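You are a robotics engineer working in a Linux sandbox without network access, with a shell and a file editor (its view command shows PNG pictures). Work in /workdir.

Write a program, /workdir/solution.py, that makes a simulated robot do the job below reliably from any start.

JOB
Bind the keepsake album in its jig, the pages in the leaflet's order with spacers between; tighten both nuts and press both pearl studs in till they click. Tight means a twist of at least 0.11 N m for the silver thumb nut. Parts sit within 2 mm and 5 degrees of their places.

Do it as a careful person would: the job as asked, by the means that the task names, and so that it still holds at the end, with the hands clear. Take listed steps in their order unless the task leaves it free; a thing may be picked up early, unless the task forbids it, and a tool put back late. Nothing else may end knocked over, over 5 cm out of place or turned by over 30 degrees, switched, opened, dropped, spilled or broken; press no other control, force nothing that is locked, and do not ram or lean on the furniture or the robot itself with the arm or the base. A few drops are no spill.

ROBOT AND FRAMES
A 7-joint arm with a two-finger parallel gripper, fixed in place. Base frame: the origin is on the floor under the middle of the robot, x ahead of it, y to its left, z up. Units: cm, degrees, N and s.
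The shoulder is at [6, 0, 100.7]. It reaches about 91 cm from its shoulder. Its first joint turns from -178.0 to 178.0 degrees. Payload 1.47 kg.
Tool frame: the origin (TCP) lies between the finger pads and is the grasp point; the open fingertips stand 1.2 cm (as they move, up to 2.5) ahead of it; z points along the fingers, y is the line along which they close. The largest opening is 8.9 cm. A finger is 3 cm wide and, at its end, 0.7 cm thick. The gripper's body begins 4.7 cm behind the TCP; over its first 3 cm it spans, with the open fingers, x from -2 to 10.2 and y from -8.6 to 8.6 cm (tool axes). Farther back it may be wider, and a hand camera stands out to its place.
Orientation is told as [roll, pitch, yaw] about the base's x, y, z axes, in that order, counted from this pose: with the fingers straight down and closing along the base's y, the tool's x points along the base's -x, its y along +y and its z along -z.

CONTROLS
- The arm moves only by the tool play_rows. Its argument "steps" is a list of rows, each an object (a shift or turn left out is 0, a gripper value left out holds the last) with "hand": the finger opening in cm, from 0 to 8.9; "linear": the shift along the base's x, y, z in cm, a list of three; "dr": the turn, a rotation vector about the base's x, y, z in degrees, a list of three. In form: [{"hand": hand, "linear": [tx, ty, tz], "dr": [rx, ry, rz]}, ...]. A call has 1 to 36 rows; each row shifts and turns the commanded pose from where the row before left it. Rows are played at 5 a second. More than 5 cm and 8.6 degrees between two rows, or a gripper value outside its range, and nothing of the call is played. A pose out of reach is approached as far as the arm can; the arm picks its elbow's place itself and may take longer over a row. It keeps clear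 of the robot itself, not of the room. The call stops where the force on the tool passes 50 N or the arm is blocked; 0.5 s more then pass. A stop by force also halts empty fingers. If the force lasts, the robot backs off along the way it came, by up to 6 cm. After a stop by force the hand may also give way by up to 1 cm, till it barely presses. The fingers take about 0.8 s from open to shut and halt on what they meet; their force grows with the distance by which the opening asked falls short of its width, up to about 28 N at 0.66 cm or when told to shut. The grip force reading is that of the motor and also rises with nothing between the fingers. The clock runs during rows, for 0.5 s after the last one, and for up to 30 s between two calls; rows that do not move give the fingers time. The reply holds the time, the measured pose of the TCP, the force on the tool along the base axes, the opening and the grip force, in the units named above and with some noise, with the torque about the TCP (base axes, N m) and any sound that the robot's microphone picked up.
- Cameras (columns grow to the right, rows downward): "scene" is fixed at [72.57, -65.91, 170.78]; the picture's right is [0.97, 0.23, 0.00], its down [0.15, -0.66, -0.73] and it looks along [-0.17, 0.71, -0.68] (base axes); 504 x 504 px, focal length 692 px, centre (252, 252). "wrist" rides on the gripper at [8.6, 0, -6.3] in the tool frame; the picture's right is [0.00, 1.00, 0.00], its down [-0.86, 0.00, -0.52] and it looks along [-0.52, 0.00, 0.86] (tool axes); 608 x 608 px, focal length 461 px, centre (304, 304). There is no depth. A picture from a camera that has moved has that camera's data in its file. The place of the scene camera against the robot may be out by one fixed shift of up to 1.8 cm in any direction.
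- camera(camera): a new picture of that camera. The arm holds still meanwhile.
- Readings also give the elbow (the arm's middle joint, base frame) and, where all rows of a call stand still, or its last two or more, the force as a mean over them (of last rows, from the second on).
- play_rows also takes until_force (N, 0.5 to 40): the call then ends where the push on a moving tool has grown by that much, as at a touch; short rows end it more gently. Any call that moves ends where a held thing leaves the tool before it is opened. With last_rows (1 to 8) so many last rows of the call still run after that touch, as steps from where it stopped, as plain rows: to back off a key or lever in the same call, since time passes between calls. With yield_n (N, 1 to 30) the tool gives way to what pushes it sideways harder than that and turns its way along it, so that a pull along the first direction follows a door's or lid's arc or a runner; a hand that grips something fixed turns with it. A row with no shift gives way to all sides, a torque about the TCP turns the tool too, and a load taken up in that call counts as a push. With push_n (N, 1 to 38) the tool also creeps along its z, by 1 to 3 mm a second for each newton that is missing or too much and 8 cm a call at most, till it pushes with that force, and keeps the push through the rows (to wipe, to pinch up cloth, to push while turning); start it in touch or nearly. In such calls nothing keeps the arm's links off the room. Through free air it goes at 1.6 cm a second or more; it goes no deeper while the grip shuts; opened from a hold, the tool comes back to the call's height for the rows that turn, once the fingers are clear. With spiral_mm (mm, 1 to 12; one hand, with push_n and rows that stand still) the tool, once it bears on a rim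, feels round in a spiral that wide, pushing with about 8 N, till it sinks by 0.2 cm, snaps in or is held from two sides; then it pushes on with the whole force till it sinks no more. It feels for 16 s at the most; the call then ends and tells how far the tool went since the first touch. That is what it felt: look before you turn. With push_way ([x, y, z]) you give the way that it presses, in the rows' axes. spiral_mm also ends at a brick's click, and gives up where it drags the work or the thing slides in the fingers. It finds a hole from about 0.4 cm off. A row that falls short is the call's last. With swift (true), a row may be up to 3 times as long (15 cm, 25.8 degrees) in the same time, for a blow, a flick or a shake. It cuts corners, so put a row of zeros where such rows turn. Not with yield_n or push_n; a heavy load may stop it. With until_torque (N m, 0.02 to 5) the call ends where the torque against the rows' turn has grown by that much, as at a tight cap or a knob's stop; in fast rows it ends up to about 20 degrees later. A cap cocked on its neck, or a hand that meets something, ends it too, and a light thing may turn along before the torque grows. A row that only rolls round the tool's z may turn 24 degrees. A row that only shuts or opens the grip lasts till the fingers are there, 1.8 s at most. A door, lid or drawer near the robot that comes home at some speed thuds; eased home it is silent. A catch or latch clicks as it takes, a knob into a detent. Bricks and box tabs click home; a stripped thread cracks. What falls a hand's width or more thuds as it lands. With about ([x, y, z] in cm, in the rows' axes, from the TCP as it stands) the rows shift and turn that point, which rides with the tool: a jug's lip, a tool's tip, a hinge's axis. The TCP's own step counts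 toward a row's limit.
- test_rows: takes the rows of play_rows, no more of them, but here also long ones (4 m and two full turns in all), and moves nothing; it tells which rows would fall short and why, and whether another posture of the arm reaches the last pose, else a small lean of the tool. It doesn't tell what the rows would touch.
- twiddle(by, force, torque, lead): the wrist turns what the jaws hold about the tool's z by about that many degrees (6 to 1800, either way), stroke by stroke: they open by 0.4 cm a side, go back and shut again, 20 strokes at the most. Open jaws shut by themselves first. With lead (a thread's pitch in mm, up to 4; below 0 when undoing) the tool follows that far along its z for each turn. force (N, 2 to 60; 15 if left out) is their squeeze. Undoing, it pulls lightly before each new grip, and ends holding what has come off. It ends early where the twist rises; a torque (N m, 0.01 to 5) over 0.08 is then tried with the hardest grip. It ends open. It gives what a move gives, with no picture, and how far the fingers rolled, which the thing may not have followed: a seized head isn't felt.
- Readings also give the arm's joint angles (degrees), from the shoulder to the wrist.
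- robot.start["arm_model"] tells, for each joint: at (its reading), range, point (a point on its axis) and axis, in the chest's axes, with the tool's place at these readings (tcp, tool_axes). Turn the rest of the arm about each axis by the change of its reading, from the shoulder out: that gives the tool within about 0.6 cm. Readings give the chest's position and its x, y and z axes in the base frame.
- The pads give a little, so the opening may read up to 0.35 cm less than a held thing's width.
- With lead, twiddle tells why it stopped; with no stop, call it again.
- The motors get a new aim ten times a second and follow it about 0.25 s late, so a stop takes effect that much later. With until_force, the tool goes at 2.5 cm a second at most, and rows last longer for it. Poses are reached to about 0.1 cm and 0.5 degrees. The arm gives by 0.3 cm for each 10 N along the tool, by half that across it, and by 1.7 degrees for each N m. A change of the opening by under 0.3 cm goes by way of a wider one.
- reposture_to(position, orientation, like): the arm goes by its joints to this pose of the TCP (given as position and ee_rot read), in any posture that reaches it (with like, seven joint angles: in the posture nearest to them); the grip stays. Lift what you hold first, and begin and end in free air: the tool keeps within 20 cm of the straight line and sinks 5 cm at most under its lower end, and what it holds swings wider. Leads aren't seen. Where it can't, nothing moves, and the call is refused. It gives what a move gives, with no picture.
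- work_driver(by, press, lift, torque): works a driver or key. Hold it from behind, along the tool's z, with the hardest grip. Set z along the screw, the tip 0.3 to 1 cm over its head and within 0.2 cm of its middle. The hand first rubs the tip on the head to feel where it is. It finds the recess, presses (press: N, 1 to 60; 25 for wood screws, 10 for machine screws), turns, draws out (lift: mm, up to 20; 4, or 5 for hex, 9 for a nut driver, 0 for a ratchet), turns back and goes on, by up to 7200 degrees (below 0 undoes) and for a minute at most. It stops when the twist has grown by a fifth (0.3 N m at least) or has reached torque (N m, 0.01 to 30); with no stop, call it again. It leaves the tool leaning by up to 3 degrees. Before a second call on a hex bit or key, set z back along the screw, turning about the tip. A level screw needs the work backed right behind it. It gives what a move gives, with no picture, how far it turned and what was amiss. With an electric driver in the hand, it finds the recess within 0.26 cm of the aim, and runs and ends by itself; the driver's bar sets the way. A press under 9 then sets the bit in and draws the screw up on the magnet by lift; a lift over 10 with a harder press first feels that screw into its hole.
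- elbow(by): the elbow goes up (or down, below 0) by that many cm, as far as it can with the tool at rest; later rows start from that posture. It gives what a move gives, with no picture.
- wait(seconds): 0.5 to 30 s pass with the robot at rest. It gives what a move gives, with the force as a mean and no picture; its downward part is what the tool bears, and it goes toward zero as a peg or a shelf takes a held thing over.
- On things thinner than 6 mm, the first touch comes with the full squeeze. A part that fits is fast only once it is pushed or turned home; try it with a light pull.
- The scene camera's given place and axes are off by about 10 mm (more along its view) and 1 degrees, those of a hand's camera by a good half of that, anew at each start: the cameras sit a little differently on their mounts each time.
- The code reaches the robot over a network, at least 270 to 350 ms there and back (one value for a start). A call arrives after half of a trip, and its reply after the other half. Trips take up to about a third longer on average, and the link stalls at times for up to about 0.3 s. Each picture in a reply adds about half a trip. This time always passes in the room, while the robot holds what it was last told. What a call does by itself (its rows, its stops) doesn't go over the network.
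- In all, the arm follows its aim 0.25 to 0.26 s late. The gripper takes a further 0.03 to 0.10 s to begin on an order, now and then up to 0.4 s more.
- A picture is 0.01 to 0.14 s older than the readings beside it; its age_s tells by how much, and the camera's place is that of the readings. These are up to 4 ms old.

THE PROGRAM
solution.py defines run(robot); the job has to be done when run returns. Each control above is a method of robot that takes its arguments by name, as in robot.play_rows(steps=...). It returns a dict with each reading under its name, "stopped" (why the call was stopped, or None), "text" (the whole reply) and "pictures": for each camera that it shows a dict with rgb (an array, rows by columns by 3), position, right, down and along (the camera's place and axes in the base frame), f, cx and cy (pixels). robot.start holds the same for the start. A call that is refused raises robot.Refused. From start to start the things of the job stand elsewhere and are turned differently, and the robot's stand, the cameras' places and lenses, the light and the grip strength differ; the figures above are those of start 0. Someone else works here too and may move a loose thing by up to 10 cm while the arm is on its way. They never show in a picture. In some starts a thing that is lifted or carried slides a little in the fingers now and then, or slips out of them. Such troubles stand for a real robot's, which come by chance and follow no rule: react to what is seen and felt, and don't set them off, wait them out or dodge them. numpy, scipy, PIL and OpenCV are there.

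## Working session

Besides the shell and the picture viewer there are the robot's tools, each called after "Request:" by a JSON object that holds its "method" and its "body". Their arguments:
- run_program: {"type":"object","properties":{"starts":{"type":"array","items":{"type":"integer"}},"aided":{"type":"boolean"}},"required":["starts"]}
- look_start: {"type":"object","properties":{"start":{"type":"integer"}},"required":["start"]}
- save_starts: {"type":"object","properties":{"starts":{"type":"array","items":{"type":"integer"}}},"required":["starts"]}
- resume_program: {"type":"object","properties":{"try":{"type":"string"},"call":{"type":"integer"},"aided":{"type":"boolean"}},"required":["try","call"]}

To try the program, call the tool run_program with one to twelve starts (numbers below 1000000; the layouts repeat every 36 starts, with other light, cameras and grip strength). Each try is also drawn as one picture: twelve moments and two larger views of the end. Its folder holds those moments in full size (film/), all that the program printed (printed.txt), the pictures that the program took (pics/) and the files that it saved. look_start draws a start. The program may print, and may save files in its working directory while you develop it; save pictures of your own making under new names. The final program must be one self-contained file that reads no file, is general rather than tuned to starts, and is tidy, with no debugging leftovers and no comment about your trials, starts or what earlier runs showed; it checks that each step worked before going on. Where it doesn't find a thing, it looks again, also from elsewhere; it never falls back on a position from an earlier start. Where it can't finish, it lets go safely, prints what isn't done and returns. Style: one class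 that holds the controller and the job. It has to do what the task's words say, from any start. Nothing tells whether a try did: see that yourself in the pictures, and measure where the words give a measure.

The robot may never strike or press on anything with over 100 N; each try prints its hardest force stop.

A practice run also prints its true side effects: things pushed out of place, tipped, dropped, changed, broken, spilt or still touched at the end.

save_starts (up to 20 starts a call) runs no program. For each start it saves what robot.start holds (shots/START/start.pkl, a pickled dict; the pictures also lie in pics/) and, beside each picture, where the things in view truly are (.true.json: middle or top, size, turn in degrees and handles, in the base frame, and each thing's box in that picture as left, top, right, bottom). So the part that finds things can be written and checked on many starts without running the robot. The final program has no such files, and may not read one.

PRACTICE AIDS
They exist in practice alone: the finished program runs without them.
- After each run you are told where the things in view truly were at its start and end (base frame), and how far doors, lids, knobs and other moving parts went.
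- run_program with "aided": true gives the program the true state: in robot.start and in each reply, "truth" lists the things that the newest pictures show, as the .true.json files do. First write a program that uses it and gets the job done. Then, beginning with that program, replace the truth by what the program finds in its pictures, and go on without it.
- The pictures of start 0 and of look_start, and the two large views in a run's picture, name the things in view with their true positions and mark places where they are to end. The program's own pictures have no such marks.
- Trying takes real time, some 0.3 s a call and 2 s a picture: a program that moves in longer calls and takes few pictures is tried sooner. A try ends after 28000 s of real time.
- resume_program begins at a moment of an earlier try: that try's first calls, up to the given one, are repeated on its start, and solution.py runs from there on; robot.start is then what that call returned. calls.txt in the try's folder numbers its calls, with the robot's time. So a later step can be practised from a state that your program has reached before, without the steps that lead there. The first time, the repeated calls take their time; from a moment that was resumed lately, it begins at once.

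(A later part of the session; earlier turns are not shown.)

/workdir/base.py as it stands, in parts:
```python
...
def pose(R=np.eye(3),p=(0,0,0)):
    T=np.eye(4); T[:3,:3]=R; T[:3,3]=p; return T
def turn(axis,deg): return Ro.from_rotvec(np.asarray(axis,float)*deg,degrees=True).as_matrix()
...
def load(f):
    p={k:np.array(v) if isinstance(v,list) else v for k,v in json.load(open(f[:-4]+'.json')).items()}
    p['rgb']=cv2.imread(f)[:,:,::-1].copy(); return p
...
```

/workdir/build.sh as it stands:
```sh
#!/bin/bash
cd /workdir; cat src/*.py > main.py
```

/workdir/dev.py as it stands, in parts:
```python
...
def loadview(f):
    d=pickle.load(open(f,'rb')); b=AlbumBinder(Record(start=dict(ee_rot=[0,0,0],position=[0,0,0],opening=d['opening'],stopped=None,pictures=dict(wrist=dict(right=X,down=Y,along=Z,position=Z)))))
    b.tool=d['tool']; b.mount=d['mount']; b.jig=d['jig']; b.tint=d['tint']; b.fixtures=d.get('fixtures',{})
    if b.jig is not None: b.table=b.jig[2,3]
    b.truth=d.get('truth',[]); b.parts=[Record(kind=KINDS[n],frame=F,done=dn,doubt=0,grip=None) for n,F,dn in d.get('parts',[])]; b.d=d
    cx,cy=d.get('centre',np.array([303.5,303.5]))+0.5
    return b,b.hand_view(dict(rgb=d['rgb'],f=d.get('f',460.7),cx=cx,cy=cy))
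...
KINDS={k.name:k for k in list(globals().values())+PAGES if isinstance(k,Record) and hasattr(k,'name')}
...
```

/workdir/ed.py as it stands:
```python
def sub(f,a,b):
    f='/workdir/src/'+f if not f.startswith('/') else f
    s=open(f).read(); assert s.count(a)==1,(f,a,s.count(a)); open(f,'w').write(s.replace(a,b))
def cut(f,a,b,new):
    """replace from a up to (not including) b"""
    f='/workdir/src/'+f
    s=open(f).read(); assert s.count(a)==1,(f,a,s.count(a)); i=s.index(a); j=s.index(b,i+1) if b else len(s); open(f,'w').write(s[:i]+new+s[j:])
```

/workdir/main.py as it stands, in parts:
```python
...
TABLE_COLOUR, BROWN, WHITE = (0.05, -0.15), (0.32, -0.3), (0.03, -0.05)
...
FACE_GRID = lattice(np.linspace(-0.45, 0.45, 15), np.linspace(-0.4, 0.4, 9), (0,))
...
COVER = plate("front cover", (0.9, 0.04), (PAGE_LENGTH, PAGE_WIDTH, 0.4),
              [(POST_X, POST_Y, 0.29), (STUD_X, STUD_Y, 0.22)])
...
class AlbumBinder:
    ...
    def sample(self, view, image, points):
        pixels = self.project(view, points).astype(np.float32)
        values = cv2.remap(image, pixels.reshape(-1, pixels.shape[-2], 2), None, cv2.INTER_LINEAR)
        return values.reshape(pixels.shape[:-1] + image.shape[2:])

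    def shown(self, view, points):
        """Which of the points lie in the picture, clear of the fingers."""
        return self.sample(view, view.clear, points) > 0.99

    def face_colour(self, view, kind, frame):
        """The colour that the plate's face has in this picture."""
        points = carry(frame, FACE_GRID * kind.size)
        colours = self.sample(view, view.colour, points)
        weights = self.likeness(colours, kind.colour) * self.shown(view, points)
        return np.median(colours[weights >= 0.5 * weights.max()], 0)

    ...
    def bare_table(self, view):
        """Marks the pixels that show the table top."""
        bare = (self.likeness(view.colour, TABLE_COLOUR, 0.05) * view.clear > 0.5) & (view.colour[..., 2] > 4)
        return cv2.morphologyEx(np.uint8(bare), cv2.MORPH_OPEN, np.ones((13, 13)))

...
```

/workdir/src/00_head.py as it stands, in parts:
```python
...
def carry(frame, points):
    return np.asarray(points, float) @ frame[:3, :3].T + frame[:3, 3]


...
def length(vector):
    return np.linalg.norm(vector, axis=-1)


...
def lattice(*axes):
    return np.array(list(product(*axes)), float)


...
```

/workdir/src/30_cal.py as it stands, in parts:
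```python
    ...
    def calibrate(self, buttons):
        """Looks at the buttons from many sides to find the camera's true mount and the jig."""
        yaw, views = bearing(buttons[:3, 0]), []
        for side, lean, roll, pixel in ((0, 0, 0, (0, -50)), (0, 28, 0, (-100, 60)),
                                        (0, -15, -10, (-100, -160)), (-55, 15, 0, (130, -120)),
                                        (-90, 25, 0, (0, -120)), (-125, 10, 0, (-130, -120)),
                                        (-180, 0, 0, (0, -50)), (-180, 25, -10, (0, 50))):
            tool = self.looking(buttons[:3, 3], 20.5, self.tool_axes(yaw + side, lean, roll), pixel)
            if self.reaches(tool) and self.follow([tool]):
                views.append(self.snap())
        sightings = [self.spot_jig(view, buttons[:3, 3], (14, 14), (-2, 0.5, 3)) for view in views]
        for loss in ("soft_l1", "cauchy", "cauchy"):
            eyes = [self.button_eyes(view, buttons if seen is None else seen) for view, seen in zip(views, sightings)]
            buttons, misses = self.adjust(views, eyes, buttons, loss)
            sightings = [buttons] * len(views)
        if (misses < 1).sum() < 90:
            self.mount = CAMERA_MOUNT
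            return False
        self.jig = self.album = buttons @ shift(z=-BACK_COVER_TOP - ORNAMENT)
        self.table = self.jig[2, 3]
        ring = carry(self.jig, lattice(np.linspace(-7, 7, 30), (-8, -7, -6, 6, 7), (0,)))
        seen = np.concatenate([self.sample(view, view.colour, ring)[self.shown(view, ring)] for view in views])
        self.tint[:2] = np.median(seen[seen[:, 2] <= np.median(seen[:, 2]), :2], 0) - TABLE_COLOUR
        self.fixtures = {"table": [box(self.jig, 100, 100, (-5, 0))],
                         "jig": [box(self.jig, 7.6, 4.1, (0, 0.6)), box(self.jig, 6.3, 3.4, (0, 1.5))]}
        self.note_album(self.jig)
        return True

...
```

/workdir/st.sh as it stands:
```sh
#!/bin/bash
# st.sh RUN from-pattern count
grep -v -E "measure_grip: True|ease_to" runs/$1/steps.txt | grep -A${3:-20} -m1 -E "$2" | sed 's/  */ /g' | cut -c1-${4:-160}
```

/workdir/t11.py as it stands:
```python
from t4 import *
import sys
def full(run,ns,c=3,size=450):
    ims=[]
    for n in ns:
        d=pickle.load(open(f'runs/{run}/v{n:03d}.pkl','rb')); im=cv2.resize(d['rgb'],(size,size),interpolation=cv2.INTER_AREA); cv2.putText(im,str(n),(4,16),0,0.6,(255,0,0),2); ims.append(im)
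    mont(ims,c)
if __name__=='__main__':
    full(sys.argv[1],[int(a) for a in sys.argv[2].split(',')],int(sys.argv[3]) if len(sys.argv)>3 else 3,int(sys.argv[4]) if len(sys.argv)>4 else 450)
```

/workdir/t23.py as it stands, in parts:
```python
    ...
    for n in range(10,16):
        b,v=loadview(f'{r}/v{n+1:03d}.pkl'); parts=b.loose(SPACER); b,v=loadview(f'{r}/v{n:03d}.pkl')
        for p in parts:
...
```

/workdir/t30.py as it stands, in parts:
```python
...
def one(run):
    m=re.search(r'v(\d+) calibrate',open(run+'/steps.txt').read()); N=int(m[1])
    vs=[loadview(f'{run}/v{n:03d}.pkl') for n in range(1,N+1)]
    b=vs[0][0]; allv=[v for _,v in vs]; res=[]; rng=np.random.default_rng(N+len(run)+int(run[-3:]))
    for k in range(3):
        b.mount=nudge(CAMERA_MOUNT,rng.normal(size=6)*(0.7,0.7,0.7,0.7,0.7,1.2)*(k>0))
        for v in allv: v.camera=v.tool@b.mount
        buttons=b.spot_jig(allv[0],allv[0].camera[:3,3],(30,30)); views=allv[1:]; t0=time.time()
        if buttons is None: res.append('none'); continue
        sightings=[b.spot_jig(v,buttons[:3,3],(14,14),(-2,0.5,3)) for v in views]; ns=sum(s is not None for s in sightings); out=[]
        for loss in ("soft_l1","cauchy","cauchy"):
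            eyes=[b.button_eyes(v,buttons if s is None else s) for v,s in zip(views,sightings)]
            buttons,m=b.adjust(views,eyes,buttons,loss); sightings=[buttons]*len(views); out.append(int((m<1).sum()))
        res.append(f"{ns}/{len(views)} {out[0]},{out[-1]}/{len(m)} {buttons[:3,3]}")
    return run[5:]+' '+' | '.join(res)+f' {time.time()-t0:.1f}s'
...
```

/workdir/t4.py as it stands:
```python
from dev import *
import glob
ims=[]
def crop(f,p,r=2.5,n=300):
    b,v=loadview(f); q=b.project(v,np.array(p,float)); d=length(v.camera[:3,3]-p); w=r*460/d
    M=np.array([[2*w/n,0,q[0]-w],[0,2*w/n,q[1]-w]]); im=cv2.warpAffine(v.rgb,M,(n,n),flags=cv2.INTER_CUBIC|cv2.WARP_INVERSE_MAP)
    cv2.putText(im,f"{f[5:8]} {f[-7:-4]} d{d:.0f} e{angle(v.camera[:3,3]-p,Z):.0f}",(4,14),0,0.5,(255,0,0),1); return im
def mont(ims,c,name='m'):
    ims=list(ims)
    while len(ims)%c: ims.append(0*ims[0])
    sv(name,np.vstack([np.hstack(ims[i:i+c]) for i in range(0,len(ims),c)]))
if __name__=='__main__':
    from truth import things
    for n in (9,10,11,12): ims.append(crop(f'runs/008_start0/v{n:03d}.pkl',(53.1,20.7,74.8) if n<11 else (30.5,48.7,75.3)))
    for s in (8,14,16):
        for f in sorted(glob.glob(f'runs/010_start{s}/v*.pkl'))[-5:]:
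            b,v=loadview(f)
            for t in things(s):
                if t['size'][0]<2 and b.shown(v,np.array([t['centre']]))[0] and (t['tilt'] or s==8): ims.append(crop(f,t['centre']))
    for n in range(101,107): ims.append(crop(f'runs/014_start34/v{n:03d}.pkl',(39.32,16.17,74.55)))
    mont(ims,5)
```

Request:
{"method": "run_program", "body": {"starts": [212,213,214,215,209,211], "aided": true}}

```text
start 212: the program ran to its end; ended at 1122 s after 385 calls; force stops 0; side effects: none; picture: runs/041_start212/film.png
truly, at the start (base frame, cm): spacer strip middle [26.1, 23.5, 75.8], turned -37.0 degrees; pink page middle [69.5, -6.3, 75.9], turned -48.0 degrees; spacer strip middle [28.5, 26.7, 75.8], turned -37.0 degrees; yellow page middle [66.6, 9.4, 75.9], turned -48.0 degrees; spacer strip middle [30.9, 29.8, 75.8], turned -37.0 degrees; green page middle [63.4, -11.7, 75.9], turned -48.0 degrees; spacer strip middle [33.4, 33.0, 75.8], turned -37.0 degrees; blue page middle [60.5, 3.9, 75.9], turned -48.0 degrees; spacer strip middle [35.8, 36.2, 75.8], turned -37.0 degrees; purple page middle [54.4, -1.6, 75.9], turned -48.0 degrees; spacer strip middle [38.2, 39.4, 75.8], turned -37.0 degrees; front cover middle [41.5, 12.5, 74.2], turned -166.0 degrees; silver thumb nut middle [45.9, 53.3, 74.5], turned -2.0 degrees; pearl stud middle [42.5, 51.5, 74.8], turned -129.0 degrees; silver thumb nut middle [35.4, 20.3, 74.5], turned -112.0 degrees; pearl stud middle [46.6, 31.5, 74.8], turned 144.0 degrees
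truly, at the end (base frame, cm): pink page middle [48.8, 21.6, 75.7], turned -45.0 degrees; spacer strip middle [50.2, 23.0, 75.8], turned -45.0 degrees; yellow page middle [48.9, 21.6, 76.3], turned -45.0 degrees; spacer strip middle [54.1, 23.5, 74.2], turned -45.0 degrees; green page middle [48.9, 21.6, 76.9], turned -45.0 degrees; blue page middle [48.9, 21.6, 77.6], turned -45.0 degrees; purple page middle [48.9, 21.6, 78.2], turned -45.0 degrees; spacer strip middle [50.2, 22.9, 77.7], turned -45.0 degrees; front cover middle [41.5, 12.5, 74.2], turned -166.0 degrees; silver thumb nut middle [45.9, 53.3, 74.5], turned -2.0 degrees; pearl stud middle [42.5, 51.5, 74.8], turned -129.0 degrees; silver thumb nut middle [35.4, 20.3, 74.5], turned -112.0 degrees; pearl stud middle [46.6, 31.5, 74.8], turned 144.0 degrees; back cover middle [48.8, 21.6, 77.2], turned -45.0 degrees; spacer rest middle [29.7, 33.3, 74.8], turned -37.0 degrees; album leaflet middle [64.3, 34.3, 87.3], turned -44.0 degrees
FAILED a spacer could not be picked up at step 10
t 1122.2 {4: 'spacer', 10: 'spacer'}

start 213: the program ran to its end; ended at 1004 s after 269 calls; force stops 0; side effects: none; picture: runs/041_start213/film.png
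truly, at the start (base frame, cm): spacer strip middle [30.8, 34.0, 75.8], turned -45.0 degrees; pink page middle [68.7, 8.4, 75.9], turned -51.0 degrees; spacer strip middle [33.6, 36.8, 75.8], turned -45.0 degrees; yellow page middle [66.5, 24.2, 75.9], turned -51.0 degrees; spacer strip middle [36.4, 39.7, 75.8], turned -45.0 degrees; green page middle [62.3, 3.3, 75.9], turned -51.0 degrees; spacer strip middle [39.2, 42.5, 75.8], turned -45.0 degrees; blue page middle [60.1, 19.0, 75.9], turned -51.0 degrees; spacer strip middle [42.1, 45.3, 75.8], turned -45.0 degrees; purple page middle [53.8, 13.9, 75.9], turned -51.0 degrees; spacer strip middle [44.9, 48.2, 75.8], turned -45.0 degrees; front cover middle [78.5, 16.5, 74.9], turned -142.0 degrees; silver thumb nut middle [42.5, 29.9, 74.5], turned 11.0 degrees; pearl stud middle [54.1, 40.3, 74.8], turned 31.0 degrees; silver thumb nut middle [29.5, 53.5, 74.5], turned 109.0 degrees; pearl stud middle [43.9, 24.1, 74.8], turned -162.0 degrees
truly, at the end (base frame, cm): pink page middle [52.3, 32.2, 75.7], turned -45.0 degrees; spacer strip middle [53.7, 33.5, 75.8], turned -45.0 degrees; yellow page middle [49.8, 26.8, 75.0], turned -45.0 degrees; spacer strip middle [36.4, 39.7, 75.8], turned -45.0 degrees; green page middle [62.3, 3.3, 75.9], turned -51.0 degrees; spacer strip middle [39.2, 42.5, 75.8], turned -45.0 degrees; blue page middle [60.1, 19.0, 75.9], turned -51.0 degrees; spacer strip middle [42.1, 45.3, 75.8], turned -45.0 degrees; purple page middle [53.8, 13.9, 75.9], turned -51.0 degrees; spacer strip middle [44.9, 48.2, 75.8], turned -45.0 degrees; front cover middle [78.5, 16.5, 74.9], turned -142.0 degrees; silver thumb nut middle [42.5, 29.9, 74.5], turned 11.0 degrees; pearl stud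 middle [54.1, 40.3, 74.8], turned 31.0 degrees; silver thumb nut middle [29.5, 53.5, 74.5], turned 109.0 degrees; pearl stud middle [43.9, 24.1, 74.8], turned -162.0 degrees; back cover middle [52.3, 32.2, 77.2], turned -45.0 degrees
FAILED a yellow page could not be picked up at step 3
t 1003.7 {3: 'yellow page'}

start 214: the program ran to its end; ended at 1058 s after 427 calls; force stops 0; side effects: none; picture: runs/041_start214/film.png
truly, at the start (base frame, cm): spacer strip middle [27.2, 30.5, 75.8], turned -45.0 degrees; pink page middle [74.6, -1.3, 75.9], turned -33.0 degrees; spacer strip middle [30.0, 33.3, 75.8], turned -45.0 degrees; yellow page middle [67.9, 16.7, 75.9], turned -45.0 degrees; spacer strip middle [32.9, 36.1, 75.8], turned -45.0 degrees; green page middle [65.8, -4.5, 75.9], turned -45.0 degrees; spacer strip middle [35.7, 39.0, 75.8], turned -45.0 degrees; blue page middle [58.9, 15.2, 75.8], turned 141.0 degrees; spacer strip middle [38.5, 41.8, 75.8], turned -45.0 degrees; purple page middle [56.2, 5.2, 75.9], turned -45.0 degrees; spacer strip middle [41.4, 44.6, 75.8], turned -45.0 degrees; front cover middle [79.3, 8.9, 75.8], turned -45.0 degrees; silver thumb nut middle [33.3, 21.5, 74.5], turned -74.0 degrees; pearl stud middle [21.7, 44.8, 74.8], turned -30.0 degrees; silver thumb nut middle [52.6, 33.9, 74.5], turned -107.0 degrees; pearl stud middle [42.2, 55.7, 74.8], turned 35.0 degrees
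truly, at the end (base frame, cm): pink page middle [48.8, 28.8, 75.7], turned -46.0 degrees; yellow page middle [48.8, 28.8, 76.3], turned -45.0 degrees; spacer strip middle [50.1, 30.2, 76.4], turned -45.0 degrees; green page middle [48.8, 28.8, 76.9], turned -45.0 degrees; blue page middle [48.8, 28.8, 77.6], turned -45.0 degrees; purple page middle [48.7, 28.8, 78.2], turned -45.0 degrees; front cover middle [48.8, 28.8, 78.7], turned -45.0 degrees; silver thumb nut middle [33.3, 21.5, 74.5], turned -74.0 degrees; pearl stud middle [21.7, 44.8, 74.8], turned -30.0 degrees; silver thumb nut middle [52.6, 34.0, 74.5], turned -107.0 degrees; pearl stud middle [42.2, 55.7, 74.8], turned 35.0 degrees; back cover middle [48.8, 28.8, 77.2], turned -45.0 degrees; spacer rest middle [32.1, 39.7, 74.8], turned -45.0 degrees; album leaflet middle [65.0, 40.7, 87.3], turned -45.0 degrees; page rest middle [66.8, 6.1, 74.8], turned -45.0 degrees
STACKED
t 1057.4 {6: 'spacer', 8: 'spacer'}

start 215: the program ran to its end; ended at 1063 s after 290 calls; force stops 0; side effects: none; picture: runs/041_start215/film.png
truly, at the start (base frame, cm): spacer strip middle [39.2, 24.5, 75.8], turned -37.0 degrees; pink page middle [77.4, -0.7, 75.9], turned -47.0 degrees; spacer strip middle [41.6, 27.7, 75.8], turned -37.0 degrees; yellow page middle [74.2, 14.9, 75.9], turned -47.0 degrees; spacer strip middle [44.1, 30.8, 75.8], turned -37.0 degrees; green page middle [68.3, -2.1, 75.9], turned 135.0 degrees; spacer strip middle [46.5, 34.0, 75.8], turned -37.0 degrees; blue page middle [68.2, 9.3, 75.9], turned -47.0 degrees; spacer strip middle [48.9, 37.2, 75.8], turned -37.0 degrees; purple page middle [58.2, 6.1, 75.9], turned 165.0 degrees; spacer strip middle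 [51.4, 40.4, 75.8], turned -37.0 degrees; front cover middle [86.7, 6.0, 75.5], turned -80.0 degrees; silver thumb nut middle [47.7, 12.9, 74.5], turned -17.0 degrees; pearl stud middle [54.9, 52.5, 74.8], turned -77.0 degrees; silver thumb nut middle [49.8, 49.1, 74.5], turned 53.0 degrees; pearl stud middle [56.5, 55.7, 74.8], turned -140.0 degrees
truly, at the end (base frame, cm): spacer strip middle [60.8, 26.5, 75.2], turned -45.0 degrees; pink page middle [59.5, 25.1, 75.7], turned -45.0 degrees; spacer strip middle [60.8, 26.5, 75.8], turned -45.0 degrees; yellow page middle [55.0, 20.8, 74.6], turned -45.0 degrees; spacer strip middle [44.1, 30.8, 75.8], turned -37.0 degrees; green page middle [68.3, -2.1, 75.9], turned 135.0 degrees; spacer strip middle [46.5, 34.0, 75.8], turned -37.0 degrees; blue page middle [68.2, 9.3, 75.9], turned -47.0 degrees; spacer strip middle [48.9, 37.2, 75.8], turned -37.0 degrees; purple page middle [58.2, 6.1, 75.9], turned 165.0 degrees; spacer strip middle [51.4, 40.4, 75.8], turned -37.0 degrees; front cover middle [86.7, 6.0, 75.5], turned -80.0 degrees; silver thumb nut middle [47.7, 12.9, 74.5], turned -17.0 degrees; pearl stud middle [54.9, 52.5, 74.8], turned -77.0 degrees; silver thumb nut middle [49.8, 49.1, 74.5], turned 53.0 degrees; pearl stud middle [56.5, 55.7, 74.8], turned -140.0 degrees
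FAILED a yellow page could not be picked up at step 3
t 1063.0 {0: 'spacer', 3: 'yellow page'}

start 209: the program ran to its end; ended at 1269 s after 447 calls; force stops 0; side effects: none; picture: runs/041_start209/film.png
truly, at the start (base frame, cm): spacer strip middle [20.8, 28.2, 75.8], turned -43.0 degrees; pink page middle [67.7, -2.4, 75.9], turned -37.0 degrees; spacer strip middle [23.5, 31.1, 75.8], turned -43.0 degrees; yellow page middle [61.7, 12.3, 75.9], turned -37.0 degrees; spacer strip middle [26.2, 34.1, 75.8], turned -43.0 degrees; green page middle [62.8, -9.0, 75.9], turned -37.0 degrees; spacer strip middle [29.0, 37.0, 75.8], turned -43.0 degrees; blue page middle [56.8, 5.7, 75.9], turned -37.0 degrees; spacer strip middle [31.7, 39.9, 75.8], turned -43.0 degrees; purple page middle [51.9, -0.8, 75.9], turned -37.0 degrees; spacer strip middle [34.4, 42.9, 75.8], turned -43.0 degrees; front cover middle [77.4, 3.7, 75.8], turned -24.0 degrees; silver thumb nut middle [39.9, 19.5, 74.5], turned 135.0 degrees; pearl stud middle [41.5, 36.8, 74.8], turned -111.0 degrees; silver thumb nut middle [40.4, 49.7, 74.5], turned 56.0 degrees; pearl stud middle [36.0, 31.1, 74.8], turned -37.0 degrees
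truly, at the end (base frame, cm): pink page middle [45.4, 25.1, 75.7], turned -45.0 degrees; yellow page middle [45.4, 25.1, 76.3], turned -45.0 degrees; green page middle [45.3, 25.1, 76.9], turned -45.0 degrees; blue page middle [45.4, 25.2, 77.6], turned -45.0 degrees; purple page middle [45.3, 25.2, 78.2], turned -45.0 degrees; spacer strip middle [47.5, 31.4, 74.2], turned -42.0 degrees; front cover middle [77.4, 3.7, 75.8], turned -24.0 degrees; silver thumb nut middle [39.9, 19.5, 74.5], turned 135.0 degrees; pearl stud middle [41.5, 36.8, 74.8], turned -111.0 degrees; silver thumb nut middle [40.4, 49.7, 74.5], turned 56.0 degrees; pearl stud middle [36.0, 31.1, 74.8], turned -37.0 degrees; back cover middle [45.3, 25.2, 77.2], turned -45.0 degrees; album leaflet middle [61.5, 37.2, 87.3], turned -45.0 degrees; spacer rest middle [25.3, 37.6, 74.8], turned -43.0 degrees; page rest middle [62.3, 1.6, 74.8], turned -37.0 degrees
FAILED a spacer could not be picked up at step 10
t 1268.7 {2: 'spacer', 6: 'spacer', 8: 'spacer', 9: 'purple page', 10: 'spacer'}

start 211: the program ran to its end; ended at 195 s after 72 calls; force stops 0; side effects: none; picture: runs/041_start211/film.png
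truly, at the start (base frame, cm): spacer strip middle [41.4, 30.5, 75.8], turned -45.0 degrees; pink page middle [83.8, -0.1, 75.9], turned -42.0 degrees; spacer strip middle [44.2, 33.3, 75.8], turned -45.0 degrees; yellow page middle [79.2, 15.1, 75.9], turned -42.0 degrees; spacer strip middle [47.0, 36.1, 75.8], turned -45.0 degrees; green page middle [78.4, -6.2, 75.9], turned -42.0 degrees; spacer strip middle [49.8, 39.0, 75.8], turned -45.0 degrees; blue page middle [73.8, 9.0, 75.9], turned -42.0 degrees; spacer strip middle [52.7, 41.8, 75.8], turned -45.0 degrees; purple page middle [68.3, 2.9, 75.9], turned -42.0 degrees; spacer strip middle [55.5, 44.6, 75.8], turned -45.0 degrees; front cover middle [56.9, 20.6, 74.2], turned -11.0 degrees; silver thumb nut middle [46.3, 22.7, 74.5], turned -81.0 degrees; pearl stud middle [62.5, 59.0, 74.8], turned -91.0 degrees; silver thumb nut middle [32.2, 32.7, 74.5], turned 162.0 degrees; pearl stud middle [31.3, 41.7, 74.8], turned 67.0 degrees
truly, at the end (base frame, cm): spacer strip middle [41.4, 30.5, 75.8], turned -45.0 degrees; pink page middle [83.8, -0.1, 75.9], turned -42.0 degrees; spacer strip middle [44.2, 33.3, 75.8], turned -45.0 degrees; yellow page middle [79.2, 15.1, 75.9], turned -42.0 degrees; spacer strip middle [47.0, 36.1, 75.8], turned -45.0 degrees; green page middle [78.4, -6.2, 75.9], turned -42.0 degrees; spacer strip middle [49.8, 39.0, 75.8], turned -45.0 degrees; blue page middle [73.8, 9.0, 75.9], turned -42.0 degrees; spacer strip middle [52.7, 41.8, 75.8], turned -45.0 degrees; purple page middle [68.3, 2.9, 75.9], turned -42.0 degrees; spacer strip middle [55.5, 44.6, 75.8], turned -45.0 degrees; front cover middle [56.9, 20.6, 74.2], turned -11.0 degrees; silver thumb nut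 middle [46.3, 22.7, 74.5], turned -81.0 degrees; silver thumb nut middle [32.2, 32.7, 74.5], turned 162.0 degrees; pearl stud middle [31.3, 41.7, 74.8], turned 67.0 degrees; spacer rest middle [46.2, 39.7, 74.8], turned -45.0 degrees
FAILED no spacer was found at step 0
t 194.4 {}
```

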